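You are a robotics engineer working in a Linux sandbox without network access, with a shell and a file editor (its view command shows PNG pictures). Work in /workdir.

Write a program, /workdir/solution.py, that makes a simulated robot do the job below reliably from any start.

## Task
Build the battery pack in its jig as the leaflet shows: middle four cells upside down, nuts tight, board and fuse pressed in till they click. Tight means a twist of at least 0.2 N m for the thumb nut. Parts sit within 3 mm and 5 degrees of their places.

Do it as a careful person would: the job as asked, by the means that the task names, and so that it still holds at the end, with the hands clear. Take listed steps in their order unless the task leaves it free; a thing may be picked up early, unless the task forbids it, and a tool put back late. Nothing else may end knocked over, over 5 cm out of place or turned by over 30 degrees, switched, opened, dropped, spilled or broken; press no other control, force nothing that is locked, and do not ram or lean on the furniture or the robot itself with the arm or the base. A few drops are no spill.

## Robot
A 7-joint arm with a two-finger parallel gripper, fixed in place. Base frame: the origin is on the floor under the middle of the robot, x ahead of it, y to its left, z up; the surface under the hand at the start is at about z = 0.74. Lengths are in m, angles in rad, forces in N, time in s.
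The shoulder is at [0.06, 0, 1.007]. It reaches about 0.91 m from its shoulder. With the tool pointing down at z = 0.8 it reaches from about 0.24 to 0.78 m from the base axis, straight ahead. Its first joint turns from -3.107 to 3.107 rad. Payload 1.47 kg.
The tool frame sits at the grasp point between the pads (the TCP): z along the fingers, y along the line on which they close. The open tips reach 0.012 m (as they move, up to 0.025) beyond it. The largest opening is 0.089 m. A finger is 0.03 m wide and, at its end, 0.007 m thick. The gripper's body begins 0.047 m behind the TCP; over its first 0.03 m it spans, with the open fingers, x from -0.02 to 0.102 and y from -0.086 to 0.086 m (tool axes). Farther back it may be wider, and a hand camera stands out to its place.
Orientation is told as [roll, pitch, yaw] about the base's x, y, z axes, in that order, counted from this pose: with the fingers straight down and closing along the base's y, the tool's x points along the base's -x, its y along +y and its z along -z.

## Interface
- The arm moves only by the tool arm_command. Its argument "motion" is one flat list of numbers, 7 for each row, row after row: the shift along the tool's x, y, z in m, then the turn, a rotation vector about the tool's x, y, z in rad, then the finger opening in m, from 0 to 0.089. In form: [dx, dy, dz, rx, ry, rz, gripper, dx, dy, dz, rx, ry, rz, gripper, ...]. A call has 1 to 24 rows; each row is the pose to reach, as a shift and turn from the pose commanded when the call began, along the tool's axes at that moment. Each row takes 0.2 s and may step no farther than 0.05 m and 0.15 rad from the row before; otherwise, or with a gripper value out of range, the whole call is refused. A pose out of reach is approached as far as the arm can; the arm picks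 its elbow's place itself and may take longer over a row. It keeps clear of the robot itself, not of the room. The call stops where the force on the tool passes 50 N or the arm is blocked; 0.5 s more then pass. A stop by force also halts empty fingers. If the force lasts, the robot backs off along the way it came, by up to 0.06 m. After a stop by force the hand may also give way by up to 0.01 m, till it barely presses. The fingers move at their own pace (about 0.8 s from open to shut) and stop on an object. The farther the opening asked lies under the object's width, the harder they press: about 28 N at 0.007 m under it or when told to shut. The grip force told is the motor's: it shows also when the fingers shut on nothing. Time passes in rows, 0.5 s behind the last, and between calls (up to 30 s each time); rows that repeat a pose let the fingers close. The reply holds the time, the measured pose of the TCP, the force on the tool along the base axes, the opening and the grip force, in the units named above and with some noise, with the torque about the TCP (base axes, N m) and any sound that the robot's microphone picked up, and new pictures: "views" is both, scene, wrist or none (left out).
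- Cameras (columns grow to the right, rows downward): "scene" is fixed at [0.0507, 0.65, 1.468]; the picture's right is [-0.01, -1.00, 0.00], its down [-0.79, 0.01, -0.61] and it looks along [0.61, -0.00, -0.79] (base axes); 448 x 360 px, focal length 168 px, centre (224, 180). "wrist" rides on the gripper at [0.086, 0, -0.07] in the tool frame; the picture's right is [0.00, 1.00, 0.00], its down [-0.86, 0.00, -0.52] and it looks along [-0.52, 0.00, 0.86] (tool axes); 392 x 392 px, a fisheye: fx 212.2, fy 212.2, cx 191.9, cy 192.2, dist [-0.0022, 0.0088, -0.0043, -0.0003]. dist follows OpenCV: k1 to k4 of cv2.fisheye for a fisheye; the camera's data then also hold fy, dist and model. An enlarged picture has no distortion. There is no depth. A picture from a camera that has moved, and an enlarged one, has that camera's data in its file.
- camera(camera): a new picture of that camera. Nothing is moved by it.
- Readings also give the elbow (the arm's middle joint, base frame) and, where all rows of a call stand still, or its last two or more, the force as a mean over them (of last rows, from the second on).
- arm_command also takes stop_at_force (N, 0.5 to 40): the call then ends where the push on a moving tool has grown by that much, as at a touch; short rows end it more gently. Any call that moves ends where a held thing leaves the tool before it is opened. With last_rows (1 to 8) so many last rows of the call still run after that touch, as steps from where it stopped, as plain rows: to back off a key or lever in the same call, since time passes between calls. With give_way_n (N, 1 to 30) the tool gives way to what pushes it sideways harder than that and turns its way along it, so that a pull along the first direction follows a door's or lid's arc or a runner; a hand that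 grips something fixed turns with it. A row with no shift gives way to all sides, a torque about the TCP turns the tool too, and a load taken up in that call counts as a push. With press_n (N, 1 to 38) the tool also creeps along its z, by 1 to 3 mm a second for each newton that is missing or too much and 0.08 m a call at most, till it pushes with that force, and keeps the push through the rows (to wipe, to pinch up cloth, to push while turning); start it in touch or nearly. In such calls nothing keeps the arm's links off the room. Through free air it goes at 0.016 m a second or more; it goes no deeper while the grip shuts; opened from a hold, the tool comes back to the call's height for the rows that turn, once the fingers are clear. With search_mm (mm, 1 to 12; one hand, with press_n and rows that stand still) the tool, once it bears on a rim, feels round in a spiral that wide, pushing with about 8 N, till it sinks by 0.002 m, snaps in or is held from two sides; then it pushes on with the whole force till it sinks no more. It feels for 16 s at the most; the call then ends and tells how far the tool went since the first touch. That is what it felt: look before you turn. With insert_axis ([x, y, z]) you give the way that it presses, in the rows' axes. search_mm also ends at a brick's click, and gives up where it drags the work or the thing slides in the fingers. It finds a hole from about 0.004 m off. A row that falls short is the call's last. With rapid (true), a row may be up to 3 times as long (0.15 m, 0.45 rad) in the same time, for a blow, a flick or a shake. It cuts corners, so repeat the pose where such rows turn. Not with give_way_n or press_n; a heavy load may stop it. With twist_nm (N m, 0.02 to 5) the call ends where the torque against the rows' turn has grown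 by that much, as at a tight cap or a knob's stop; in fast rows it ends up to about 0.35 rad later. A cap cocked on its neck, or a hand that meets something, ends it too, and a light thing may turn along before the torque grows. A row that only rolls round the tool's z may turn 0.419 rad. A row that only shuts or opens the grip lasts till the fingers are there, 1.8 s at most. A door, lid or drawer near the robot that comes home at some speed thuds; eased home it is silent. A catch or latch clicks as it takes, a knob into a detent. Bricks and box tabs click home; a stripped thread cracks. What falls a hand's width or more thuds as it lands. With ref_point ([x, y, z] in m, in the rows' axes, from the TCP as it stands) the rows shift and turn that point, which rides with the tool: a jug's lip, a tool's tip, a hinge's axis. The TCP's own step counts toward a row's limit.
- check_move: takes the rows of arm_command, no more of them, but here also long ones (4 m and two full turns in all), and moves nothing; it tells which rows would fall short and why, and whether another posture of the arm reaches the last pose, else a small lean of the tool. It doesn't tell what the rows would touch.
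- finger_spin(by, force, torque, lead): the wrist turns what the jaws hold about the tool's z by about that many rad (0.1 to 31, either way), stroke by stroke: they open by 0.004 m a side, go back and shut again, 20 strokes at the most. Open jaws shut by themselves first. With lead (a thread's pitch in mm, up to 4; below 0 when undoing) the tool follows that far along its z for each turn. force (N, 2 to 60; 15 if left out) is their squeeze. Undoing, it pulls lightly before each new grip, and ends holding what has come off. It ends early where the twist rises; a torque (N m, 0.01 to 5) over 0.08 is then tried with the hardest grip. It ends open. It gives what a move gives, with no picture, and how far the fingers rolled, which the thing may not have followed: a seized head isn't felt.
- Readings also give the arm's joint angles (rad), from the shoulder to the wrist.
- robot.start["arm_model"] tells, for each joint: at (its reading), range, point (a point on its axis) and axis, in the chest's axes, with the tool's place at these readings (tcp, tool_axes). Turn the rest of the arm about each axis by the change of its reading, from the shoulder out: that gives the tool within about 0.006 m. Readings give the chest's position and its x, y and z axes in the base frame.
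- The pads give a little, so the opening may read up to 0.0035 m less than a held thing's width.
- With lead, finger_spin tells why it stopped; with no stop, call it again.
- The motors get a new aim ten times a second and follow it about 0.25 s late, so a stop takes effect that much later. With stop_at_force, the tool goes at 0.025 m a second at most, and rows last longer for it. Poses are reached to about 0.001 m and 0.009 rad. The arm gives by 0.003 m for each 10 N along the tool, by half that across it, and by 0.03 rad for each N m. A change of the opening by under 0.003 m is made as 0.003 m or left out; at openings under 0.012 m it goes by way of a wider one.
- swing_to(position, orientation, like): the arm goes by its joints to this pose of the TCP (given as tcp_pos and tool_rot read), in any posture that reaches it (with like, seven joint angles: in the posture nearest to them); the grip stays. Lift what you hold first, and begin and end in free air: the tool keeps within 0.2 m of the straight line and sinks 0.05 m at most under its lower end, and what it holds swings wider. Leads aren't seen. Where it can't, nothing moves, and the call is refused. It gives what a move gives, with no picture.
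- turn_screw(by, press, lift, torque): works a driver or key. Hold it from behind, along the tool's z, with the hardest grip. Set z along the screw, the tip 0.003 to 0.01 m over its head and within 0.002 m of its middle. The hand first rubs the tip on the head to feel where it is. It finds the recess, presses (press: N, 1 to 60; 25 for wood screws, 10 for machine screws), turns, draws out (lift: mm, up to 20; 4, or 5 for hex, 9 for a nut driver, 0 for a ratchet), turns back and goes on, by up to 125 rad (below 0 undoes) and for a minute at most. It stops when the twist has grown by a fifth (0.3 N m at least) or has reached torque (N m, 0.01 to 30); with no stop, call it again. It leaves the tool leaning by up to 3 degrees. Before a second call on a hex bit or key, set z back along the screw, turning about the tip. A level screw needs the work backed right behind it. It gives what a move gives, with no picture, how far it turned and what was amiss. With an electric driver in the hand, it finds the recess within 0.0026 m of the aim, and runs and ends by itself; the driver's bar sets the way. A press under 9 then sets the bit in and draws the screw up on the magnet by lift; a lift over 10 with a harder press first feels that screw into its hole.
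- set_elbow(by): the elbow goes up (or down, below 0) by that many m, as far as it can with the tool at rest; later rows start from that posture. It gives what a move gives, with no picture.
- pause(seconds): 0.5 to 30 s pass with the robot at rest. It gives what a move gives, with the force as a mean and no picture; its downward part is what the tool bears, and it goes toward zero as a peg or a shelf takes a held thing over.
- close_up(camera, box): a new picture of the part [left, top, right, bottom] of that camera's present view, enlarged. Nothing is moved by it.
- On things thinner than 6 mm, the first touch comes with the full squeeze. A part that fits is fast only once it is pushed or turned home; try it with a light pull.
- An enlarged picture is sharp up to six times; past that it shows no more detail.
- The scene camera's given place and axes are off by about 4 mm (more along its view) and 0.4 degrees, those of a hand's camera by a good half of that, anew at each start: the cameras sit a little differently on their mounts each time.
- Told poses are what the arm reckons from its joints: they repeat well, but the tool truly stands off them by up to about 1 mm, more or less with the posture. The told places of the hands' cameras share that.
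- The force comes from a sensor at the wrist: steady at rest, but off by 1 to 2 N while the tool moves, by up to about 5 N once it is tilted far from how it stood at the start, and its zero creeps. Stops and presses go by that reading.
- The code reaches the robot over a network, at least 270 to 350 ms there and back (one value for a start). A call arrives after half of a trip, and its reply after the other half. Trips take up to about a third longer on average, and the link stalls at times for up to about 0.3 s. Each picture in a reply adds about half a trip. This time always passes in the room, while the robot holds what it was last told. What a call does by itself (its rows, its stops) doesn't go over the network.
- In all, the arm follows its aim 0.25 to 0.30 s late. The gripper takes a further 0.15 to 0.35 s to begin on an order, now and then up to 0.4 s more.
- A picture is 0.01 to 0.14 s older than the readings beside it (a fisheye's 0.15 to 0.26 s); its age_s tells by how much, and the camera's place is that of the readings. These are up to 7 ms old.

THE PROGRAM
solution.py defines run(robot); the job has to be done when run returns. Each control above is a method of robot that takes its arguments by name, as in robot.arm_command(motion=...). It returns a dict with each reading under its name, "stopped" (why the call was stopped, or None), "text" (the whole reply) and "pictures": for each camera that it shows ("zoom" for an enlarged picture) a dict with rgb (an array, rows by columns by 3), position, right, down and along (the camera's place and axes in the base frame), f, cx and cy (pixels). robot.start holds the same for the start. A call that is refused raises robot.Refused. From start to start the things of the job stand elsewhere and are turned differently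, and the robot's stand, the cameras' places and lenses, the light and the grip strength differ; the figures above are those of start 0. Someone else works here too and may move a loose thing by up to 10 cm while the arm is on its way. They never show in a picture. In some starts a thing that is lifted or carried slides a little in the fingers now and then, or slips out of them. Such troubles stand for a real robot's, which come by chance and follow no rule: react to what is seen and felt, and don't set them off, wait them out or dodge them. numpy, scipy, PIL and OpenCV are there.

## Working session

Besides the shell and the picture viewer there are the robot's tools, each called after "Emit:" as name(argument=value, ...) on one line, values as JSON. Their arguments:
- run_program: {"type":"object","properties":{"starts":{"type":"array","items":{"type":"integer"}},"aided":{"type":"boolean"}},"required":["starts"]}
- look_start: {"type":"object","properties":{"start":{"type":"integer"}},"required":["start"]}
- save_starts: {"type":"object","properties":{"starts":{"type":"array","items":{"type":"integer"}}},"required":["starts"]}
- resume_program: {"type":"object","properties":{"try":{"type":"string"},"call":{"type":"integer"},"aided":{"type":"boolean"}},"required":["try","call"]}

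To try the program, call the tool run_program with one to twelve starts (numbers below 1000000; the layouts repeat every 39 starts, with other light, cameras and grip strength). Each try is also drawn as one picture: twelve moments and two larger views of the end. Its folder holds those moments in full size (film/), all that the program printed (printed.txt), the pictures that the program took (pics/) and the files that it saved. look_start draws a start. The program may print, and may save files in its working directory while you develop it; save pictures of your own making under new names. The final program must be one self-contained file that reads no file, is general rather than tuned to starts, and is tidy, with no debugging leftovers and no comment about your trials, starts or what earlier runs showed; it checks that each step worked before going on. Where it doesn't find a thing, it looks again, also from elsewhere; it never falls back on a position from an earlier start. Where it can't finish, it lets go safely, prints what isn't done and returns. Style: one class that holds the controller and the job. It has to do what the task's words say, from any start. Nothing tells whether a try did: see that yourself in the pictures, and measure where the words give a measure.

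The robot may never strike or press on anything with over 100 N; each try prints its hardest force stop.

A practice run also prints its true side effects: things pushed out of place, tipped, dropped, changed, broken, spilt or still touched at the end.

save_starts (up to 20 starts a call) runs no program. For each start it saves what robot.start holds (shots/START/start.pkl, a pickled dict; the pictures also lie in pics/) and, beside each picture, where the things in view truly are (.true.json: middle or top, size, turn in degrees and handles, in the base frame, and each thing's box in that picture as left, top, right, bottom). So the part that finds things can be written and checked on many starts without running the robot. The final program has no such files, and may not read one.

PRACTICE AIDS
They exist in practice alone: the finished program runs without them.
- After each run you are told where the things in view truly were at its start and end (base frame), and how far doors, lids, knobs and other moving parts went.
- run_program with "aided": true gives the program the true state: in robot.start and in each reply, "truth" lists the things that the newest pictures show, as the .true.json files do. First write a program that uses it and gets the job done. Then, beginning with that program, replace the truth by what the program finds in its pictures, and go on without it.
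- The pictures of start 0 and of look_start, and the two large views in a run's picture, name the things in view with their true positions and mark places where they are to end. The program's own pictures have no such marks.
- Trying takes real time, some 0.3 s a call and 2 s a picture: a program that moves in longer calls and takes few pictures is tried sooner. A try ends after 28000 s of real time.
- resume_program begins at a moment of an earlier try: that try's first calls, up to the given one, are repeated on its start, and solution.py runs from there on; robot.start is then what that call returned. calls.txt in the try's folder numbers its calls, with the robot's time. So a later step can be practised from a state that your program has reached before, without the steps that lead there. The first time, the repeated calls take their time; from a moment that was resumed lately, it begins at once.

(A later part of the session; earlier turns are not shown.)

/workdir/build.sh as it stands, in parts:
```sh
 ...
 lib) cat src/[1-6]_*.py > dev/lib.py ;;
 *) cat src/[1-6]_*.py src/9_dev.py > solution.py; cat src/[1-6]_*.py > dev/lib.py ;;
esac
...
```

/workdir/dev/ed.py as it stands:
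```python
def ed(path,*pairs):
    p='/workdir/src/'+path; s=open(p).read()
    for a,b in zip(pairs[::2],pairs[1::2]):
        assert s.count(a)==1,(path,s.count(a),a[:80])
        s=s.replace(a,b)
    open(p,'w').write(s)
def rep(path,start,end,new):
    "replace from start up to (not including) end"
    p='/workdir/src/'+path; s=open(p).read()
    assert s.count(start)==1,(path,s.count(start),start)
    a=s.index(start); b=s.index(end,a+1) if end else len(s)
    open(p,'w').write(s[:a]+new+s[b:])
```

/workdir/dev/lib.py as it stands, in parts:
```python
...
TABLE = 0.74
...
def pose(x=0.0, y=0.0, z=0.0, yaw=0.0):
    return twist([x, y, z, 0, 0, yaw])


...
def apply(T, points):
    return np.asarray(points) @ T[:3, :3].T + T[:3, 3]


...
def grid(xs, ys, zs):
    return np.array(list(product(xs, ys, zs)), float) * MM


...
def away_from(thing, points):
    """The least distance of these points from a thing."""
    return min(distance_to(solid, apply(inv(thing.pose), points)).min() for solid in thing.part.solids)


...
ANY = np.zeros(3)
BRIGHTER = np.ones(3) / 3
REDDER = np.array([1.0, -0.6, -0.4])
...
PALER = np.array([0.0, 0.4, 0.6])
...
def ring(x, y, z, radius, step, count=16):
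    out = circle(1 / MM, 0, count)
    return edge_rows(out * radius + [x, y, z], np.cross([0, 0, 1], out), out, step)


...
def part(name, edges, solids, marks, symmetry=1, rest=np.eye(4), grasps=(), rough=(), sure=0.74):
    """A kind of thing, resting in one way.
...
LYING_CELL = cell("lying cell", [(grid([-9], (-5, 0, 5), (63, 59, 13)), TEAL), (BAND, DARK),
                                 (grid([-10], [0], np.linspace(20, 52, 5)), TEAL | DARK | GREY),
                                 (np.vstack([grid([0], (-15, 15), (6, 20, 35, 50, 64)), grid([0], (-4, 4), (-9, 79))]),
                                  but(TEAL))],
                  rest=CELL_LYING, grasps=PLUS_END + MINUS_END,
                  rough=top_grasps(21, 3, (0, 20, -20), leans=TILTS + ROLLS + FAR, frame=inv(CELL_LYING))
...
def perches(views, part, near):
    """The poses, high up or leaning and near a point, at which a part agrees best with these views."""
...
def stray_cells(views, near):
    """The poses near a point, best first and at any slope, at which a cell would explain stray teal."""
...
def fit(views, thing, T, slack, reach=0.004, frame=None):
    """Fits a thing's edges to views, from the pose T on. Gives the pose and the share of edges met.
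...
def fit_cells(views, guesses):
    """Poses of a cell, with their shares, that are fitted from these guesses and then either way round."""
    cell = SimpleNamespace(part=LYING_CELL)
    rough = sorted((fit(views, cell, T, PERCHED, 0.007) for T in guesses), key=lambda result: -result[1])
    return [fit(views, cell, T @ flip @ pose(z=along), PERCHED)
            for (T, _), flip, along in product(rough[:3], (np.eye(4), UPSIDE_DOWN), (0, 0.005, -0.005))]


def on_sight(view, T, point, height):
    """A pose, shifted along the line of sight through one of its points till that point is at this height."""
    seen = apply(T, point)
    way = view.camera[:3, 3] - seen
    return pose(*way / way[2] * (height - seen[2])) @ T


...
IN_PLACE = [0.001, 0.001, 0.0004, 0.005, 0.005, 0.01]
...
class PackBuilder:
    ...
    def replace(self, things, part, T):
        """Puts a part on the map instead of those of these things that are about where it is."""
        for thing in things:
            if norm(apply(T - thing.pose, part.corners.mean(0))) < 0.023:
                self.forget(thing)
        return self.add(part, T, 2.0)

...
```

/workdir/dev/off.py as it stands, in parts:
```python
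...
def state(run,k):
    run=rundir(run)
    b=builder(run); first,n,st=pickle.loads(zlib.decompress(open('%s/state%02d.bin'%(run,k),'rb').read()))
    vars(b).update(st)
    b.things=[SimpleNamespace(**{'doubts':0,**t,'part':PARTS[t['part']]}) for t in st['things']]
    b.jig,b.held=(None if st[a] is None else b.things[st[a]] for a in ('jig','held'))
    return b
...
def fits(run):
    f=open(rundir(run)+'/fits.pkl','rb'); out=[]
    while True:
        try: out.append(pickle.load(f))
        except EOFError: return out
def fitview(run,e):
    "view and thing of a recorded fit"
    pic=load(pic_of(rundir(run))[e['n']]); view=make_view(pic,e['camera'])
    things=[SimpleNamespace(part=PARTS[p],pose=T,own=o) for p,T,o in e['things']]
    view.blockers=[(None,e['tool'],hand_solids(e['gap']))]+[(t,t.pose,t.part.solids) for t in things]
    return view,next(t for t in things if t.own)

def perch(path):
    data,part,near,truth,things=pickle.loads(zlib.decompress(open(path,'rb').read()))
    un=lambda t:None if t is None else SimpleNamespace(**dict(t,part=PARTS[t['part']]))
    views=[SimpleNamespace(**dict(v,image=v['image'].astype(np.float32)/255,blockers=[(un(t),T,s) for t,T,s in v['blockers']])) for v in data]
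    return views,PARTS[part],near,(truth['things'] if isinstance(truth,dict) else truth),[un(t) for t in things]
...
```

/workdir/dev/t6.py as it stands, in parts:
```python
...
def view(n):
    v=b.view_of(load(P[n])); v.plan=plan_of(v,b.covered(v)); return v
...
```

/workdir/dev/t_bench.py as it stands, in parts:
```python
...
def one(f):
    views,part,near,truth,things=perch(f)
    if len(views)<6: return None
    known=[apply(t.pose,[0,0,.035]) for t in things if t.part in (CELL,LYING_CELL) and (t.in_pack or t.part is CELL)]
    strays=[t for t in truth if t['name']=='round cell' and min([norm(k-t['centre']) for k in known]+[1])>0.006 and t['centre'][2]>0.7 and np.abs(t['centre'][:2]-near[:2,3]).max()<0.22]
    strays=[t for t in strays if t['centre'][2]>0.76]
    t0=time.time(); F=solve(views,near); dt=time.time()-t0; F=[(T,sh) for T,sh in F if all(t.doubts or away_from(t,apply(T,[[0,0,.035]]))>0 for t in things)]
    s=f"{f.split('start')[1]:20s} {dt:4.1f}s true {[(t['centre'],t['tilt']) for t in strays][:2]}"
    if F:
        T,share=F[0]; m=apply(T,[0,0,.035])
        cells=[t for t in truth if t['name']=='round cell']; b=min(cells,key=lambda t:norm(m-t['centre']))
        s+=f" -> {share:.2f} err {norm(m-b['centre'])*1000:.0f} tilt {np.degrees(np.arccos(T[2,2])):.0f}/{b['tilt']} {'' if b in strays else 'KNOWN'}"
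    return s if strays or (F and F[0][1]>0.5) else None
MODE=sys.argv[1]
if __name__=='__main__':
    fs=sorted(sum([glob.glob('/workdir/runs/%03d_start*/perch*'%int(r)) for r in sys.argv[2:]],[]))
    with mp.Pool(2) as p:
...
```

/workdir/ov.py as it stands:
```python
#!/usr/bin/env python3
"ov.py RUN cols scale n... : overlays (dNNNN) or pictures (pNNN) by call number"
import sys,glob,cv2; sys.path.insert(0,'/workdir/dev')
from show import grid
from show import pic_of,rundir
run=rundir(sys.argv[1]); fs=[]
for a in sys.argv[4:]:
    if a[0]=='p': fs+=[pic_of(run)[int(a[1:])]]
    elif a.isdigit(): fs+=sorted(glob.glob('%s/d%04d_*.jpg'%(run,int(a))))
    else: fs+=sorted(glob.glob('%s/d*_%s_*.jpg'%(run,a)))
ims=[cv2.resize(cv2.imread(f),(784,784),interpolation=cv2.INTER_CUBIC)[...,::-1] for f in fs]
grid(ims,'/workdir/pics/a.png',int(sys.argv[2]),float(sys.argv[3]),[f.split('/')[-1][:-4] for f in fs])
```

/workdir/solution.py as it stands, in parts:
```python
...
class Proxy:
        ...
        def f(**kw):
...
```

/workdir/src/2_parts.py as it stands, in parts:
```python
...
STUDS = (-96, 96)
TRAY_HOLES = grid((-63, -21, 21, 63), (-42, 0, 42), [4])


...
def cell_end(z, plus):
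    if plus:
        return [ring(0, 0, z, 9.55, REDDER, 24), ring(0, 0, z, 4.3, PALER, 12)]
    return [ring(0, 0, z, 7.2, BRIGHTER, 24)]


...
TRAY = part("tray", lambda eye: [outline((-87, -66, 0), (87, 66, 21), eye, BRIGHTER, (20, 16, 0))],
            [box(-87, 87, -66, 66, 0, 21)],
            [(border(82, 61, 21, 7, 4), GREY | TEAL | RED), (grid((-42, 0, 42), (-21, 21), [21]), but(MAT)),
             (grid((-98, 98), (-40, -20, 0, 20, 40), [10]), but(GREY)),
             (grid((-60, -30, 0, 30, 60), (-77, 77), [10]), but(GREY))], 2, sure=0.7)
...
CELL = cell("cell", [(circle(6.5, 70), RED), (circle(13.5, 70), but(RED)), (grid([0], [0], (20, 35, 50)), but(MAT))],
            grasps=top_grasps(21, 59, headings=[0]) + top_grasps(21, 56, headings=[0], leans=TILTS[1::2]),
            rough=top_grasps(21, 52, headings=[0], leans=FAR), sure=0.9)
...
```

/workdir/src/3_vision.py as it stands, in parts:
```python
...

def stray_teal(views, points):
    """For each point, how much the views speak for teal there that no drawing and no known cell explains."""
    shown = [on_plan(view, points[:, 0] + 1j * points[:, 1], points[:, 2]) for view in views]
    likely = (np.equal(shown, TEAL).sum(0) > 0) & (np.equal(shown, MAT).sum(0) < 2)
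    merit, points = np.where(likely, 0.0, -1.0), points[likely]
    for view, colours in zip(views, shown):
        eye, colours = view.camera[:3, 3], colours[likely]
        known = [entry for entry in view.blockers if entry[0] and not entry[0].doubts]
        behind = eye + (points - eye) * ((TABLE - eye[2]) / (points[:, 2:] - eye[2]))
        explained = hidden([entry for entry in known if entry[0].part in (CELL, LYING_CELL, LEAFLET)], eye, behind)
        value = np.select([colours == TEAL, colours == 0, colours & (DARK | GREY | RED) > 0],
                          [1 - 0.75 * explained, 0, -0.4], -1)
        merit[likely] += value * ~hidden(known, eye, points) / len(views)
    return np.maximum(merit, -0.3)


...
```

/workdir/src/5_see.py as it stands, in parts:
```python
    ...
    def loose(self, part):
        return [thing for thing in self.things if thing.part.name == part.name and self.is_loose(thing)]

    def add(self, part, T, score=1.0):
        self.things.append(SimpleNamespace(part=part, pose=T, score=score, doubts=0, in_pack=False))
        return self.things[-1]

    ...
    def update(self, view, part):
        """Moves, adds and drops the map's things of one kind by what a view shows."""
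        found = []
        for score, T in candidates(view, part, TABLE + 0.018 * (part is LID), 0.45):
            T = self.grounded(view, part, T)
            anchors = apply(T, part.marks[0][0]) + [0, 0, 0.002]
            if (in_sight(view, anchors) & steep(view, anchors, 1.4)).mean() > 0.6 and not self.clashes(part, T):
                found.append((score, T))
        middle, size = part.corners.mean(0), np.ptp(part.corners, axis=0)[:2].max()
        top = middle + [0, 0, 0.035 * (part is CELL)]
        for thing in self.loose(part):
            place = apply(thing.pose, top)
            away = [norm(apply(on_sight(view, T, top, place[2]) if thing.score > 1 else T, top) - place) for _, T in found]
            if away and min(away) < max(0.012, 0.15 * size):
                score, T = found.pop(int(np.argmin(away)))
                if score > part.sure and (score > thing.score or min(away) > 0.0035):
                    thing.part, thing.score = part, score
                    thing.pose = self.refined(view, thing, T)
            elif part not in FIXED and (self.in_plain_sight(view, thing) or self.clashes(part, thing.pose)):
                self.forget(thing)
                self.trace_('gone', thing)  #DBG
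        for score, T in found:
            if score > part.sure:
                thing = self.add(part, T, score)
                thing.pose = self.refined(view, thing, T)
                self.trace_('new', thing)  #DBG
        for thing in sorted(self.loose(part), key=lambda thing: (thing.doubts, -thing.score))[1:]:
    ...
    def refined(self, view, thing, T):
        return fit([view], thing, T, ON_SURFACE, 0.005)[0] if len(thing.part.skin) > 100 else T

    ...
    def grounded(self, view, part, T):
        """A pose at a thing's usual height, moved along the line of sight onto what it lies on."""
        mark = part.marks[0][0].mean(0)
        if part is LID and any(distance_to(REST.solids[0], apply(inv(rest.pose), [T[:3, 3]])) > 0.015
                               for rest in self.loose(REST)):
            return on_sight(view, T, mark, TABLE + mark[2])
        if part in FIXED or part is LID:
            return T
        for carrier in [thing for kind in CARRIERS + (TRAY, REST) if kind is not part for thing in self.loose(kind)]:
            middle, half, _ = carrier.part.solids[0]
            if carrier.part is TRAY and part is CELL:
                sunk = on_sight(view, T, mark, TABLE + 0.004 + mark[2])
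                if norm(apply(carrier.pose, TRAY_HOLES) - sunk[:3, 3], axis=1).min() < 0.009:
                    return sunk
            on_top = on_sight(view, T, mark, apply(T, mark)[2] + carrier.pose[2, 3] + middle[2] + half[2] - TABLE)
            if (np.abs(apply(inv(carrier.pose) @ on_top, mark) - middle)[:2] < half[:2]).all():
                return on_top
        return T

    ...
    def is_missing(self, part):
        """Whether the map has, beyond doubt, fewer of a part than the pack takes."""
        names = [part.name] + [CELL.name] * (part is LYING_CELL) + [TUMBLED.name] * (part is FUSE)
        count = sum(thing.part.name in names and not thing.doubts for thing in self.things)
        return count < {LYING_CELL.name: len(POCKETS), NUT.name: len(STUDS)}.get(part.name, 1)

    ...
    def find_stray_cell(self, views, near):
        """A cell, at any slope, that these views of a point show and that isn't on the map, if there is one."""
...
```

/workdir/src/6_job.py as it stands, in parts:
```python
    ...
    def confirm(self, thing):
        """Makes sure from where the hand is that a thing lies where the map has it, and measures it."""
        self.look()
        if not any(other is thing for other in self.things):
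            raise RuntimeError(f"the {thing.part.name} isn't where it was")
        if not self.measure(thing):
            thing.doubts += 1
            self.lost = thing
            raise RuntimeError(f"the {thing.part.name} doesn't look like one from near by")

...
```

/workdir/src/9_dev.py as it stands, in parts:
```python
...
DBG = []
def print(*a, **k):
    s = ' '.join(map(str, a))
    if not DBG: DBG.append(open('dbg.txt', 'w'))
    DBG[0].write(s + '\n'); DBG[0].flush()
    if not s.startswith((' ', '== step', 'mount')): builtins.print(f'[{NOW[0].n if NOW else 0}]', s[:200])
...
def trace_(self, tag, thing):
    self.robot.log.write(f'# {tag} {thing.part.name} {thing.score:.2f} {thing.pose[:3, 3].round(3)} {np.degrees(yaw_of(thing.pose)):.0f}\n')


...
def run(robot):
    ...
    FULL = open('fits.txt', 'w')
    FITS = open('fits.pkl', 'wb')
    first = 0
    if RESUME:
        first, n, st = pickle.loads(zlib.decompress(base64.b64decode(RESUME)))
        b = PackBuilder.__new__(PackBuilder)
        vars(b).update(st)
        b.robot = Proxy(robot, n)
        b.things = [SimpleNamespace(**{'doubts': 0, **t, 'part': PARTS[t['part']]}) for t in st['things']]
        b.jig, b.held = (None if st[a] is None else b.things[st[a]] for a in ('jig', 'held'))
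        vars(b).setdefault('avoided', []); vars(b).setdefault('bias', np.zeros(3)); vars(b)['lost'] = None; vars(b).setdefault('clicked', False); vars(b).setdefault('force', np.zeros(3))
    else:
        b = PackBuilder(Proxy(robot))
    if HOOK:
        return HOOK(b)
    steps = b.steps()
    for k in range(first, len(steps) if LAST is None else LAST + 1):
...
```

View /workdir/pics/a.png

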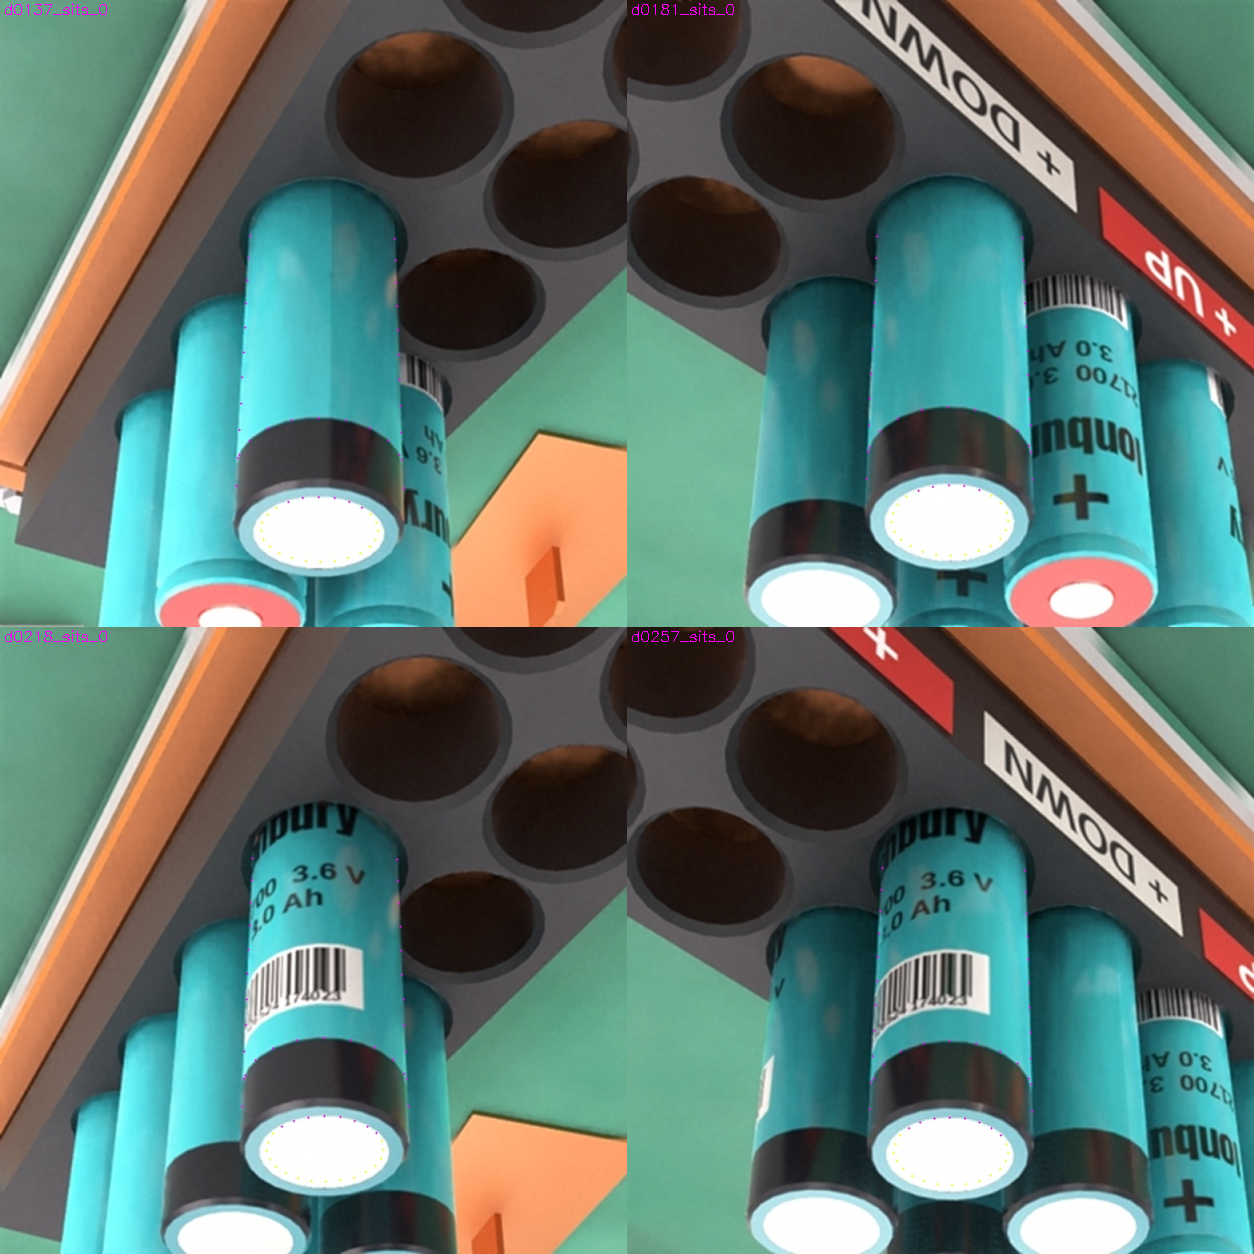

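```bash
cd /workdir/dev; cat > t_minus.py <<'E'
from off import *
import lib
R=[]
for run in ('46.20','46.21','46.22','46.27'):
    for e in fits(run):
        if e['part']=='lying cell' and e['tag']=='sits' and e['T'][2,2]<0:
            R.append(fitview(run,e)+(e,))
print(len(R))
for r1 in (7.2,7.6,7.9,8.1,8.3,8.5):
  for r2 in (None,9.5,9.7,9.9):
    def cell_end(z,plus):
        if plus: return [ring(0, 0, z, 9.55, REDDER, 24), ring(0, 0, z, 4.3, PALER, 12)]
        return [ring(0,0,z,r1,BRIGHTER,16)]+([ring(0,0,z,r2,ANY,20)] if r2 else [])
    lib.cell_end=cell_end
    print(r1,r2,np.mean([fit([v],t,e['before'],IN_PLACE,0.002)[1] for v,t,e in R]).round(3),end=' | ')
  print()
E
python3 t_minus.py
```

```text
16
7.2 None 0.747 | 7.2 9.5 0.65 | 7.2 9.7 0.67 | 7.2 9.9 0.673 | 
7.6 None 0.798 | 7.6 9.5 0.701 | 7.6 9.7 0.765 | 7.6 9.9 0.787 | 
7.9 None 0.904 | 7.9 9.5 0.807 | 7.9 9.7 0.945 | 7.9 9.9 0.921 | 
8.1 None 0.866 | 8.1 9.5 0.756 | 8.1 9.7 0.943 | 8.1 9.9 0.923 | 
8.3 None 0.798 | 8.3 9.5 0.704 | 8.3 9.7 0.762 | 8.3 9.9 0.813 | 
8.5 None 0.77 | 8.5 9.5 0.683 | 8.5 9.7 0.701 | 8.5 9.9 0.693 | 
```

```bash
cd /workdir/dev; cat > e.py <<'E'
from ed import *
ed('2_parts.py',
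"    return [ring(0, 0, z, 7.2, BRIGHTER, 24)]","    return [ring(0, 0, z, 9.75, ANY, 20), ring(0, 0, z, 8, BRIGHTER, 16)]",
"TRAY_HOLES = grid((-63, -21, 21, 63), (-42, 0, 42), [4])\n","")
ed('5_see.py',
"""            if carrier.part is TRAY and part is CELL:
                sunk = on_sight(view, T, mark, TABLE + 0.004 + mark[2])
                if norm(apply(carrier.pose, TRAY_HOLES) - sunk[:3, 3], axis=1).min() < 0.009:
                    return sunk
            on_top = on_sight(view, T, mark, apply(T, mark)[2] + carrier.pose[2, 3] + middle[2] + half[2] - TABLE)
""",
"""            lift = 0.004 if (carrier.part, part) == (TRAY, CELL) else carrier.pose[2, 3] + middle[2] + half[2] - TABLE
            on_top = on_sight(view, T, mark, apply(T, mark)[2] + lift)
""")
E
python3 e.py; cd ..; diff dev/src_ctx13a/5_see.py src/5_see.py | head -120; python3 -c "
import re
s=open('/workdir/dev/src_ctx13a/5_see.py').read()
i=s.index('    def grounded'); print(s[i:i+1200])"
```

```text
40,46c40,43
<         pixels, eye = np.stack(np.meshgrid(steps, steps), -1), view.camera[:3, 3]
<         far = apply(view.camera, 0.5 * rays(view, pixels))
<         mask = norm(pixels - view.centre, axis=-1) > view.f[0]
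<         for thing, T, solids in view.blockers:
<             if thing is None or thing is self.held:
<                 for solid in solids:
<                     mask |= hides(solid, apply(inv(T), eye), apply(inv(T), far))
---
>         pixels = np.stack(np.meshgrid(steps, steps), -1)
>         near = [entry for entry in view.blockers if not entry[0] or entry[0] is self.held]
>         mask = hidden(near, view.camera[:3, 3], apply(view.camera, 0.5 * rays(view, pixels)))
>         mask |= norm(pixels - view.centre, axis=-1) > view.f[0]
87a85
>         top = middle + [0, 0, 0.035 * (part is CELL)]
89c87,88
<             away = [norm(apply(T, middle) - apply(thing.pose, middle)) for _, T in found]
---
>             place = apply(thing.pose, top)
>             away = [norm(apply(on_sight(view, T, top, place[2]) if thing.score > 1 else T, top) - place) for _, T in found]
138c137
<         eye, seen = view.camera[:3, 3], apply(T, part.marks[0][0]).mean(0)
---
>         mark = part.marks[0][0].mean(0)
141c140
<             return pose(*(eye - seen) / (eye - seen)[2] * (TABLE - T[2, 3])) @ T
---
>             return on_sight(view, T, mark, TABLE + mark[2])
146,149c145,148
<             height = carrier.pose[2, 3] + middle[2] + half[2] - TABLE
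<             shift = (eye - seen) / (eye - seen)[2] * (0.004 if carrier.part is TRAY and part is CELL else height)
<             if (np.abs(apply(inv(carrier.pose), seen + shift) - middle)[:2] < half[:2]).all():
<                 return pose(*shift) @ T
---
>             lift = 0.004 if (carrier.part, part) == (TRAY, CELL) else carrier.pose[2, 3] + middle[2] + half[2] - TABLE
>             on_top = on_sight(view, T, mark, apply(T, mark)[2] + lift)
>             if (np.abs(apply(inv(carrier.pose) @ on_top, mark) - middle)[:2] < half[:2]).all():
>                 return on_top
159a159,160
>         if part is CELL:
>             guesses += [on_sight(view, T, [0, 0, 0.07], TABLE + 0.07 + height) for height in (0, 0.004, 0.022)]
161,162c162,163
<             ways = view.camera[:3, 3] - apply(T, grid((0, -112, 112), [0], [0]))
<             guesses = [pose(*way / way[2] * (TABLE + height - T[2, 3])) @ T for way in ways for height in (0.018, 0)]
---
>             guesses = [on_sight(view, T, point, TABLE + height)
>                        for point, height in product(grid((0, -112, 112), [0], [0]), (0.018, 0))]
178c179,181
<         """Takes views of a point from three sides, as far apart as they can be."""
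---
>         """Takes views of a point from three sides, as far apart as they can be with the point in sight."""
>         others = [(thing, thing.pose, thing.part.solids) for thing in self.things
>                   if away_from(thing, point[None]) > 0.003]
179a183
>         tools = [tool for tool in tools if not hidden(others, (tool @ self.mount)[:3, 3], point[None])[0]] or tools
186a191,196
>     def is_missing(self, part):
>         """Whether the map has, beyond doubt, fewer of a part than the pack takes."""
>         names = [part.name] + [CELL.name] * (part is LYING_CELL) + [TUMBLED.name] * (part is FUSE)
>         count = sum(thing.part.name in names and not thing.doubts for thing in self.things)
>         return count < {LYING_CELL.name: len(POCKETS), NUT.name: len(STUDS)}.get(part.name, 1)
> 
188,189c198,201
<         """Looks round a pose for a part that has come to lie on something, and gives it if there is one."""
<         views, middle = self.views_round(np.r_[near[:2, 3], TABLE + 0.04], 0.26, self.look), part.corners.mean(0)
---
>         """Looks round a point for a part that has come to lie on or against something; gives it if there is one."""
>         views, middle = self.views_round(np.r_[near[:2], TABLE + 0.04], 0.26, self.look), part.corners.mean(0)
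>         if part is LYING_CELL:
>             return self.find_stray_cell(views, near) if self.is_missing(part) else None
190a203
>         self.dump(views, part, near, fits)  #DBG
192,198c205,206
<             high = apply(T - part.rest, middle)[2] > TABLE + 0.006
<             print('   perched', self.robot.n, part.name, round(share, 2), apply(T, middle).round(3), np.degrees(np.arccos((T @ inv(part.rest))[2, 2])).round(), high, self.clashes(part, T))  #DBG
<             if share > 0.65 and high and not self.clashes(part, T):
<                 for thing in self.loose(part):
<                     if norm(apply(T - thing.pose, middle)) < 0.02:
<                         self.forget(thing)
<                 return self.add(part, T)
---
>             if share > 0.65 and apply(T - part.rest, middle)[2] > TABLE + 0.006 and not self.clashes(part, T):
>                 return self.replace(self.loose(part), part, T)
199a208,227
> 
>     def find_stray_cell(self, views, near):
>         """A cell, at any slope, that these views of a point show and that isn't on the map, if there is one."""
>         middle, guesses = CELL.corners.mean(0), stray_cells(views, near)
>         if guesses:
>             views = views + self.views_round(apply(guesses[0], middle), 0.22, self.look)
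>         fits = fit_cells(views, stray_cells(views, near) + perches(views, LYING_CELL, near))
>         self.dump(views, LYING_CELL, near, fits)  #DBG
>         for T, share in sorted(fits, key=lambda result: -result[1]):
>             if share > 0.55 and all(thing.doubts or away_from(thing, apply(T, [middle])) > 0 for thing in self.things):
>                 T = T @ pose(yaw=np.arctan2(-T[2, 1], -T[2, 0]))
>                 return self.replace(self.loose(CELL) + self.loose(LYING_CELL), CELL if T[2, 2] > 0.9 else LYING_CELL, T)
>         return None
> 
>     def replace(self, things, part, T):
>         """Puts a part on the map instead of those of these things that are about where it is."""
>         for thing in things:
>             if norm(apply(T - thing.pose, part.corners.mean(0))) < 0.023:
>                 self.forget(thing)
>         return self.add(part, T, 2.0)
    def grounded(self, view, part, T):
        """A pose at a thing's usual height, moved along the line of sight onto what it lies on."""
        eye, seen = view.camera[:3, 3], apply(T, part.marks[0][0]).mean(0)
        if part is LID and any(distance_to(REST.solids[0], apply(inv(rest.pose), [T[:3, 3]])) > 0.015
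                               for rest in self.loose(REST)):
            return pose(*(eye - seen) / (eye - seen)[2] * (TABLE - T[2, 3])) @ T
        if part in FIXED or part is LID:
            return T
        for carrier in [thing for kind in CARRIERS + (TRAY, REST) if kind is not part for thing in self.loose(kind)]:
            middle, half, _ = carrier.part.solids[0]
            height = carrier.pose[2, 3] + middle[2] + half[2] - TABLE
            shift = (eye - seen) / (eye - seen)[2] * (0.004 if carrier.part is TRAY and part is CELL else height)
            if (np.abs(apply(inv(carrier.pose), seen + shift) - middle)[:2] < half[:2]).all():
                return pose(*shift) @ T
        return T

    def measure(self, thing):
        """Measures a loose thing in a close-up. Tells whether it is what the map takes it for."""
        part, T = thing.part, thing.pose
 
```

```bash
cd /workdir/dev; cat > e.py <<'E'
from ed import *
ed('3_vision.py',
'''def stray_teal(views, points):''','''def is_certain(thing):
    """Whether a thing has been measured, or seen at one place from two sides, and nothing speaks against it."""
    spread = max((norm(eye - thing.eyes[0]) for eye in thing.eyes), default=0)
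    return not thing.doubts and (thing.in_pack or thing.score > 1 or spread > 0.05)


def stray_teal(views, points):''',
"if entry[0] and not entry[0].doubts]","if entry[0] and is_certain(entry[0])]")
ed('5_see.py',
"score=score, doubts=0, in_pack=False))","score=score, eyes=[], doubts=0, in_pack=False))",
'''        middle, size = part.corners.mean(0), np.ptp(part.corners, axis=0)[:2].max()
        top = middle + [0, 0, 0.035 * (part is CELL)]
        for thing in self.loose(part):
            place = apply(thing.pose, top)
            away = [norm(apply(on_sight(view, T, top, place[2]) if thing.score > 1 else T, top) - place) for _, T in found]
            if away and min(away) < max(0.012, 0.15 * size):
                score, T = found.pop(int(np.argmin(away)))
''','''        eye, size = view.camera[:3, 3], np.ptp(part.corners, axis=0)[:2].max()
        top = part.corners.mean(0) + [0, 0, 0.035 * (part is CELL)]
        for thing in self.loose(part):
            place = apply(thing.pose, top)
            level = [on_sight(view, T, top, place[2]) if thing.score > 1 else T for _, T in found]
            away = [norm(apply(T, top) - place) for T in level]
            if away and min(away) < max(0.012, 0.15 * size):
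                score, T = found.pop(int(np.argmin(away)))
                thing.eyes = thing.eyes * int(min(away) < max(0.006, 0.05 * size)) + [eye]
''',
'''                thing.pose = self.refined(view, thing, T)
                self.trace_('new', thing)  #DBG''','''                thing.pose, thing.eyes = self.refined(view, thing, T), [eye]
                self.trace_('new', thing)  #DBG''',
'''        """Whether the map has, beyond doubt, fewer of a part than the pack takes."""''',
'''        """Whether fewer of a part than the pack takes are on the map for certain."""''',
"thing.part.name in names and not thing.doubts for","thing.part.name in names and is_certain(thing) for",
'''        if part is LYING_CELL:
            return self.find_stray_cell(views, near) if self.is_missing(part) else None
''','''        if not self.is_missing(part):
            return None
        if part is LYING_CELL:
            return self.find_stray_cell(views, near)
''',
'''            if share > 0.55 and all(thing.doubts or away_from(thing, apply(T, [middle])) > 0 for thing in self.things):
''','''            if share > 0.55 and all(away_from(thing, apply(T, [middle])) > 0 for thing in filter(is_certain, self.things)):
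''')
ed('6_job.py',
'''        if not any(other is thing for other in self.things):
            raise''','''        if not any(other is thing for other in self.things):
            self.lost = thing
            raise''')
ed('9_dev.py',"{'doubts': 0, **t,","{'doubts': 0, 'eyes': [np.zeros(3), np.ones(3)], **t,")
E
python3 e.py; sed -i "s/{'doubts':0,\*\*t,/{'doubts':0,'eyes':[np.zeros(3),np.ones(3)],**t,/; s/SimpleNamespace(\*\*dict(t,part=PARTS\[t\['part'\]\]))/SimpleNamespace(**{'eyes':[np.zeros(3),np.ones(3)]*(t['part']!='lying cell'),**t,'part':PARTS[t['part']]})/" off.py; sed -i 's/all(t.doubts or away_from/all(not is_certain(t) or away_from/' t_bench.py; cd ..; ./build.sh lib; cd dev; time python3 t_bench.py c 54 | cut -c1-190
```

```text
2364 solution.py
14/perch0059.bin      5.6s true [([0.325, 0.47, 0.789], 0)] -> 0.91 err 1 tilt 0/0 
14/perch0315.bin      5.5s true [([0.368, 0.434, 0.801], 166)] -> 0.64 err 1 tilt 165/166 
14/perch0327.bin      5.3s true [([0.368, 0.434, 0.801], 166)] -> 0.63 err 1 tilt 165/166 
14/perch0518.bin      5.4s true [([0.427, 0.385, 0.784], 90)] -> 0.71 err 1 tilt 91/90 
14/perch0606.bin      4.9s true [([0.153, 0.627, 0.772], 90)] -> 0.75 err 1 tilt 90/90 
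14/perch0629.bin      4.9s true [([0.155, 0.623, 0.772], 90)] -> 0.83 err 1 tilt 90/90 
14/perch0645.bin      5.1s true [([0.155, 0.623, 0.772], 90)] -> 0.34 err 20 tilt 128/90 
14/perch0679.bin      5.2s true [([0.162, 0.554, 0.772], 90), ([0.166, 0.629, 0.772], 90)] -> 0.81 err 1 tilt 90/90 
14/perch0898.bin      5.7s true [] -> 0.81 err 0 tilt 91/90 KNOWN
14/perch0922.bin      4.6s true [] -> 0.78 err 1 tilt 90/90 KNOWN
18/perch0390.bin      5.9s true [([0.361, 0.435, 0.789], 180)] -> 0.57 err 1 tilt 179/180 
18/perch0554.bin      4.3s true [([0.361, 0.436, 0.789], 180)] -> 0.82 err 58 tilt 100/0 KNOWN
24/perch0336.bin      5.5s true [([0.188, 0.536, 0.797], 180)] -> 0.60 err 1 tilt 180/180 
24/perch0667.bin      5.1s true [([0.432, 0.364, 0.789], 0)] -> 0.97 err 1 tilt 1/0 
27/perch0381.bin      5.7s true [] -> 0.65 err 3 tilt 94/90 KNOWN
27/perch0564.bin      5.7s true [([0.222, 0.576, 0.797], 180)] -> 0.58 err 2 tilt 180/180 
27/perch0590.bin      5.5s true [([0.222, 0.576, 0.797], 180)] -> 0.61 err 2 tilt 180/180 
7/perch0082.bin       4.1s true [] -> 0.80 err 1 tilt 92/92 KNOWN
7/perch0240.bin       4.6s true [([0.152, 0.631, 0.772], 90)] -> 0.76 err 0 tilt 90/90 
7/perch0344.bin       4.4s true [([0.109, 0.598, 0.772], 90)] -> 0.78 err 1 tilt 90/90 
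real	1m56.248s
user	3m29.981s
sys	0m1.144s
```

```bash
cd /workdir/dev; cat > t_bench2.py <<'E'
from off import *
import lib, multiprocessing as mp
lib.print=lambda *a,**k:None
def one(f):
    views,part,near,truth,things=perch(f)
    if len(views)<6: return None
    F=fit_cells(views,stray_cells(views,near[:3,3])+perches(views,LYING_CELL,near[:3,3]))
    cells=[t for t in truth if t['name']=='round cell']
    out=[]
    for T,sh in F:
        m=apply(T,[0,0,.035])
        if not all(away_from(t,m[None])>0 for t in filter(is_certain,things)): continue
        b=min(cells,key=lambda t:norm(m-t['centre']))
        ok=norm(m-b['centre'])<0.005 and abs(np.degrees(np.arccos(T[2,2]))-b['tilt'])<8
        near_=norm(m-b['centre'])<0.012
        merit=stray_teal(views,apply(T,grid([0],[0],range(14,63,6)))).mean()
        out.append((sh,merit,ok,near_))
    g=[o for o in out if o[2]]; bad=[o for o in out if not o[3]]; half=[o for o in out if o[3] and not o[2]]
    fm=lambda l:'%.2f/%.2f'%max(l)[:2] if l else '    -    '
    return f"{f.split('runs/0')[1].replace('_start','.').replace('perch','')[:-4]:12s} good {fm(g)} near {fm(half)} bad {fm(bad)}" if out and max(out)[0]>0.4 else None
if __name__=='__main__':
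    fs=sorted(sum([glob.glob('/workdir/runs/%03d_start*/perch*'%int(r)) for r in sys.argv[1:]],[]))
    with mp.Pool(2) as p:
        for s in p.map(one,fs):
            if s: print(s)
E
time python3 t_bench2.py 53 54
```

```text
53.0/0347    good 0.63/0.44 near 0.45/0.58 bad 0.38/0.44
53.0/0359    good 0.67/0.40 near 0.46/0.44 bad 0.43/0.50
53.0/0371    good 0.58/0.30 near 0.37/0.33 bad 0.31/0.41
53.0/0470    good 0.65/0.49 near 0.48/0.54 bad 0.13/-0.20
53.0/0482    good 0.66/0.44 near 0.48/0.50 bad     -    
53.0/0494    good 0.68/0.28 near 0.49/0.16 bad 0.38/0.41
53.0/0606    good 0.76/1.00 near     -     bad     -    
53.0/0619    good 0.66/0.49 near 0.43/0.58 bad     -    
53.0/0635    good 0.78/1.00 near     -     bad     -    
53.0/0725    good     -     near     -     bad 0.60/0.33
53.0/0738    good 0.64/0.54 near 0.43/0.53 bad 0.35/0.53
53.0/0750    good 0.69/0.46 near 0.47/0.33 bad 0.44/0.37
53.0/0826    good     -     near     -     bad 0.84/0.97
53.0/0856    good     -     near     -     bad 0.84/1.00
53.0/1024    good     -     near     -     bad 0.72/0.45
53.11/0103   good 0.73/0.69 near 0.39/0.66 bad     -    
53.11/0162   good 0.80/0.73 near 0.65/0.77 bad     -    
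53.11/0180   good 0.78/0.82 near 0.55/0.82 bad     -    
53.11/0196   good 0.88/0.71 near     -     bad     -    
53.11/0263   good 0.79/0.90 near 0.45/0.88 bad     -    
53.11/0294   good 0.84/0.83 near     -     bad     -    
53.11/0370   good 0.84/1.00 near 0.32/1.00 bad     -    
53.11/0389   good 0.84/1.00 near     -     bad     -    
53.11/0543   good 0.85/1.00 near     -     bad     -    
53.11/0694   good 0.56/0.98 near 0.48/0.98 bad 0.27/0.86
53.11/0788   good 0.77/1.00 near 0.40/1.00 bad     -    
53.11/0806   good 0.80/1.00 near 0.54/0.97 bad     -    
53.11/0882   good 0.93/0.30 near 0.53/0.41 bad     -    
53.11/0894   good 0.94/0.22 near 0.52/0.33 bad 0.35/0.26
53.14/0227   good 0.84/0.76 near 0.60/0.88 bad     -    
53.14/0358   good 0.76/0.83 near 0.41/0.70 bad     -    
53.14/0658   good 0.77/0.79 near     -     bad     -    
53.14/0676   good 0.71/0.75 near 0.54/0.73 bad 0.44/0.63
53.14/0694   good 0.80/0.64 near 0.46/0.59 bad     -    
53.14/0707   good     -     near     -     bad 0.40/-0.14
53.14/0793   good 0.73/1.00 near     -     bad     -    
53.14/0809   good 0.68/1.00 near 0.46/1.00 bad     -    
53.14/0920   good 0.81/0.90 near 0.45/0.92 bad     -    
53.14/1006   good 0.95/0.20 near 0.43/0.26 bad     -    
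53.14/1020   good 0.84/0.02 near 0.38/0.13 bad 0.27/0.14
53.18/0060   good 0.77/1.00 near 0.41/1.00 bad     -    
53.18/0154   good 0.83/0.79 near     -     bad     -    
53.18/0177   good 0.77/0.77 near 0.56/0.71 bad     -    
53.18/0196   good 0.75/0.53 near 0.77/0.54 bad 0.68/0.49
53.18/0272   good 0.76/1.00 near 0.35/0.80 bad     -    
53.18/0468   good 0.80/0.94 near 0.39/0.76 bad     -    
53.18/0614   good 0.78/1.00 near 0.39/1.00 bad     -    
53.24/0107   good 0.83/0.90 near 0.45/0.90 bad     -    
53.24/0246   good 0.90/0.47 near 0.45/0.39 bad 0.39/0.43
53.24/0258   good 0.94/0.41 near 0.60/0.46 bad 0.45/0.38
53.27/0275   good 0.84/0.20 near 0.41/0.34 bad 0.37/0.40
53.27/0288   good 0.77/0.03 near 0.52/0.07 bad 0.25/0.21
53.3/0141    good 0.92/0.44 near 0.47/0.48 bad     -    
53.3/0163    good 0.95/0.27 near 0.60/0.33 bad 0.60/0.36
53.3/0185    good 0.94/0.30 near 0.51/0.31 bad 0.56/0.33
53.3/0269    good 0.95/0.53 near 0.47/0.59 bad 0.42/0.53
53.7/0077    good 0.80/1.00 near 0.36/0.92 bad     -    
53.7/0154    good 0.83/0.77 near 0.49/0.79 bad     -    
53.7/0171    good 0.89/0.74 near 0.61/0.77 bad     -    
53.7/0189    good 0.70/0.79 near 0.33/0.87 bad     -    
53.7/0206    good 0.78/0.97 near 0.36/0.97 bad     -    
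53.7/0284    good 0.83/0.90 near 0.35/0.95 bad     -    
53.7/0337    good 0.73/0.86 near 0.34/0.88 bad     -    
53.7/0361    good 0.88/0.90 near 0.54/0.92 bad     -    
53.7/0429    good 0.70/0.71 near     -     bad     -    
53.7/0455    good 0.78/1.00 near 0.35/0.95 bad     -    
53.7/0481    good 0.89/0.95 near 0.61/0.97 bad     -    
53.7/0534    good 0.93/0.98 near 0.41/0.98 bad     -    
53.7/0576    good 0.89/0.98 near 0.36/0.98 bad     -    
53.7/0602    good 0.90/0.94 near 0.41/0.94 bad     -    
53.7/0628    good 0.88/0.96 near 0.41/0.85 bad     -    
53.7/0653    good 0.90/0.83 near 0.41/0.83 bad     -    
54.14/0059   good 0.91/0.42 near 0.43/0.35 bad     -    
54.14/0315   good 0.64/0.36 near 0.46/0.36 bad 0.36/0.45
54.14/0327   good 0.63/0.45 near 0.47/0.53 bad 0.35/0.41
54.14/0518   good 0.71/1.00 near 0.46/0.85 bad     -    
54.14/0606   good 0.75/0.90 near 0.43/0.77 bad     -    
54.14/0629   good 0.83/0.97 near 0.41/0.95 bad     -    
54.14/0679   good 0.81/1.00 near 0.39/0.82 bad     -    
54.14/0898   good 0.81/0.97 near 0.63/0.97 bad     -    
54.14/0922   good 0.78/0.97 near 0.39/0.97 bad     -    
54.18/0390   good 0.57/0.32 near 0.38/0.27 bad 0.36/-0.03
54.18/0554   good     -     near     -     bad 0.82/-0.07
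54.24/0336   good 0.60/0.37 near 0.41/0.27 bad     -    
54.24/0667   good 0.97/0.34 near 0.45/0.34 bad 0.29/0.47
54.27/0381   good 0.65/0.55 near 0.40/0.49 bad     -    
54.27/0564   good 0.58/0.35 near 0.38/0.26 bad     -    
54.27/0590   good 0.61/0.35 near 0.37/0.24 bad     -    
54.7/0082    good 0.80/0.97 near 0.40/0.90 bad     -    
54.7/0240    good 0.76/0.87 near 0.40/0.84 bad     -    
54.7/0344    good 0.78/0.64 near     -     bad     -    
real	6m23.833s
user	12m0.399s
sys	0m3.656s
```

```bash
cd /workdir/dev; cat > e.py <<'E'
from ed import *
rep('5_see.py','''        for T, share in sorted(fits, key=lambda result: -result[1]):
            if share > 0.55''','''                T = T @ pose(yaw=np.arctan2(-T[2, 1]''',
'''        for T, share in sorted(fits, key=lambda result: -result[1]):
            free = all(away_from(thing, apply(T, [middle])) > 0 for thing in self.things if is_certain(thing))
            if share > 0.52 and free and stray_teal(views, apply(T, grid([0], [0], range(14, 63, 6)))).mean() > 0:
''')
E
python3 e.py; cd ..; grep -n -A14 "def find_stray_cell" src/5_see.py; tail -32 runs/054_start14/dbg.txt | cut -c1-200; echo; tail -30 runs/054_start7/dbg.txt | cut -c1-200
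```

```text
213:    def find_stray_cell(self, views, near):
214-        """A cell, at any slope, that these views of a point show and that isn't on the map, if there is one."""
215-        middle, guesses = CELL.corners.mean(0), stray_cells(views, near)
216-        if guesses:
217-            views = views + self.views_round(apply(guesses[0], middle), 0.22, self.look)
218-        fits = fit_cells(views, stray_cells(views, near) + perches(views, LYING_CELL, near))
219-        self.dump(views, LYING_CELL, near, fits)  #DBG
220-        for T, share in sorted(fits, key=lambda result: -result[1]):
221-            free = all(away_from(thing, apply(T, [middle])) > 0 for thing in self.things if is_certain(thing))
222-            if share > 0.52 and free and stray_teal(views, apply(T, grid([0], [0], range(14, 63, 6)))).mean() > 0:
223-                T = T @ pose(yaw=np.arctan2(-T[2, 1], -T[2, 0]))
224-                return self.replace(self.loose(CELL) + self.loose(LYING_CELL), CELL if T[2, 2] > 0.9 else LYING_CELL, T)
225-        return None
226-
227-    def replace(self, things, part, T):
   perched 1174 lying cell 1.0 [0.42  0.379 0.764] [ 0.71 -0.71  0.04]
   perched 1180 lying cell 0.63 [0.303 0.481 0.765] [ 0.03 -0.92  0.4 ]
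cell 12: no cell is to be seen
   perched 1222 lying cell 0.37 [0.353 0.416 0.813] [-0.83  0.56 -0.03]
   perched 1228 lying cell 0.34 [0.343 0.435 0.809] [ 0.76 -0.65 -0.03]
   stray 0.09 [0.4352 0.3609 0.82  ] [ 0.55 -0.33  0.77]
   perched 1240 lying cell 0.57 [0.393 0.36  0.769] [ 0.69 -0.71 -0.14]
   stray 0.09 [0.2976 0.4649 0.805 ] [-0.25  0.43  0.87]
   stray 0.05 [0.3176 0.4749 0.795 ] [-0.34  0.    0.94]
   perched 1252 lying cell 0.36 [0.317 0.473 0.802] [-0.3   0.03  0.95]
cell 12: no cell is to be seen
   perched 1294 lying cell 0.37 [0.357 0.429 0.799] [-0.56  0.82  0.15]
   perched 1300 lying cell 0.38 [0.358 0.42  0.806] [-0.52  0.83 -0.19]
   stray 0.09 [0.4352 0.3609 0.82  ] [ 0.55 -0.33  0.77]
   perched 1312 lying cell 0.62 [0.398 0.38  0.768] [-0.98  0.13  0.15]
   stray 0.09 [0.2969 0.4648 0.805 ] [-0.25  0.43  0.87]
   perched 1324 lying cell 0.54 [0.318 0.474 0.771] [-0.72  0.37 -0.58]
cell 12: no cell is to be seen
   perched 1366 lying cell 0.38 [0.358 0.42  0.81 ] [-0.52  0.84 -0.14]
   perched 1372 lying cell 0.45 [0.363 0.419 0.803] [-0.79  0.44 -0.43]
   stray 0.09 [0.4352 0.3609 0.82  ] [ 0.55 -0.33  0.77]
   perched 1384 lying cell 0.69 [0.398 0.355 0.767] [ 0.7  -0.72  0.03]
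   perched 1390 lying cell 0.26 [0.284 0.476 0.787] [ 0.53 -0.7  -0.47]
cell 12: no cell is to be seen
   perched 1432 lying cell 0.31 [0.337 0.436 0.817] [-0.71  0.69 -0.14]
   perched 1438 lying cell 0.47 [0.357 0.422 0.81 ] [-0.45  0.89 -0.01]
   stray 0.09 [0.4352 0.3609 0.82  ] [ 0.55 -0.33  0.77]
   perched 1450 lying cell 0.62 [0.39  0.363 0.774] [ 0.68 -0.69 -0.27]
   stray 0.09 [0.2975 0.4647 0.805 ] [-0.25  0.43  0.87]
   perched 1462 lying cell 0.42 [0.302 0.475 0.769] [ 0.09 -0.95  0.29]
== end call 1462 t 3028.3 cpu 520
   cells 0

   perched 240 lying cell 0.78 [0.152 0.631 0.772] [ 0.96  0.29 -0.01]
   insert lying cell drop 0.01 probe 0 0 short -0.0008
== step 5 cell 5 call 296 t 574.1 cpu 51
 DROP 328 tray 5 0.089
 cell 5: the lying cell slipped out of the fingers
   stray 0.58 [0.1142 0.6073 0.785 ] [-0.5  -0.41  0.77]
   stray 0.36 [0.1092 0.6023 0.79  ] [0. 0. 1.]
   perched 344 lying cell 0.79 [0.108 0.598 0.772] [ 0.54  0.84 -0.  ]
  [348] measure lying cell share 0.78 change [7.3 0.2 0. ] [ 0.  -0.   6.8] at [0.1083 0.5984 0.7715] | vs round cell [-0.7  0.4 -0.5] tilt 90
   insert lying cell drop 0.0 probe 0 0 short 0.0005
== step 6 cell 6 call 410 t 808.7 cpu 74
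 DROP 444 side 6 0.099
  [445] arm_command [0.4322, 0.3764, 0.9147] F [-1.3, 0.0, 0.3] gap 0.0266 {'heard': 'thud'}
 cell 6: the lying cell slipped out of the fingers
   insert lying cell drop 0.01 probe 0 0 short -0.0
== step 7 cell 7 call 495 t 969.5 cpu 83
 DROP 527 side 7 0.113
  [528] arm_command [0.2996, 0.4208, 0.9281] F [-2.0, 1.3, -0.1] gap 0.0266 {'heard': 'thud, thud'}
 cell 7: the lying cell slipped out of the fingers
  [542] measure lying cell share 0.42 change [0.5 1.6 0. ] [ 0.  -0.   2.9] at [0.0844 0.3914 0.7505] | vs round cell [-2.6 -9.6 -0.5] tilt 90
cell 7: the lying cell doesn't look like one from near by
cell 7: the lying cell isn't where it was
  [561] measure lying cell share 0.44 change [2.2 1.8 0. ] [ 0.  -0.   2.9] at [0.0846 0.3916 0.7505] | vs round cell [-2.4 -9.4 -0.5] tilt 90
cell 7: the lying cell doesn't look like one from near by
cell 7: the lying cell isn't where it was
  [580] measure lying cell share 0.43 change [4.4 1.1 0. ] [ 0.  -0.   6.2] at [0.0845 0.3915 0.7505] | vs round cell [-2.5 -9.5 -0.5] tilt 90
cell 7: the lying cell doesn't look like one from near by
cell 7: the lying cell isn't where it was
== end call 595 t 1143.4 cpu 102
   cells 6
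```

```bash
cd /workdir; grep -n -B3 -A22 "perched 898" runs/054_start14/dbg.txt | cut -c1-190; awk '/^89[0-9] |^9[0-3][0-9] /{p=1} /^940 /{p=0} p && /^#/' runs/054_start14/log.txt | head -30; ./ov.py 54.7 2 0.8 542 p541
```

```text
96- cell 11: the cell slipped out of the fingers
97-   stray 0.1 [0.3627 0.227  0.76  ] [-0.5  -0.87  0.  ]
98-   stray 0.06 [0.3677 0.232  0.76  ] [0.5  0.87 0.  ]
99:   perched 898 lying cell 0.85 [0.368 0.231 0.751] [-0.54 -0.84 -0.01]
100-   perched 905 lying cell 0.48 [0.361 0.421 0.808] [-0.81  0.5  -0.32]
101-   stray 0.12 [0.3695 0.2217 0.76  ] [0.64 0.77 0.  ]
102-   perched 922 lying cell 0.77 [0.367 0.231 0.751] [-0.55 -0.84 -0.  ]
103-   stray 0.1 [0.316 0.483 0.805] [-0.3   0.17  0.94]
104-   perched 935 lying cell 0.0 [0.326 0.462 0.738] [ 0.41 -0.86 -0.32]
105-   insert lying cell drop 0.01 probe 0 0 short -0.0002
106-== step 12 cell 12 call 976 t 2020.2 cpu 255
107-cell 12: no cell is to be seen
108-   perched 1018 lying cell 0.47 [0.358 0.413 0.805] [ 0.78 -0.49 -0.38]
109-   perched 1024 lying cell 0.52 [0.355 0.417 0.798] [ 0.7  -0.46 -0.55]
110-   perched 1030 lying cell 0.51 [0.645 0.233 0.744] [ 0.81 -0.58  0.07]
111-   stray 0.06 [0.3119 0.4793 0.805 ] [-0.5   0.    0.87]
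112-   perched 1042 lying cell 0.7 [0.293 0.461 0.765] [ 0.77 -0.55  0.32]
113-cell 12: no cell is to be seen
114-   perched 1084 lying cell 0.42 [0.36  0.425 0.799] [-0.57  0.79  0.21]
115-   perched 1090 lying cell 0.34 [0.357 0.429 0.804] [-0.49  0.87 -0.07]
116-   stray 0.07 [0.4389 0.3556 0.825 ] [ 0.6  -0.48  0.64]
117-   perched 1102 lying cell 0.35 [0.398 0.354 0.77 ] [ 0.73 -0.68  0.06]
118-   stray 0.11 [0.2976 0.4646 0.805 ] [-0.25  0.43  0.87]
119-   stray 0.05 [0.3176 0.4746 0.795 ] [-0.34  0.    0.94]
120-   perched 1114 lying cell 0.53 [0.296 0.476 0.749] [ 0.71 -0.69 -0.11]
121-cell 12: no cell is to be seenTraceback (most recent call last):
  File "/workdir/./ov.py", line 8, in <module>
    if a[0]=='p': fs+=[pic_of(run)[int(a[1:])]]
                       ~~~~~~~~~~~^^^^^^^^^^^^
KeyError: 541
```

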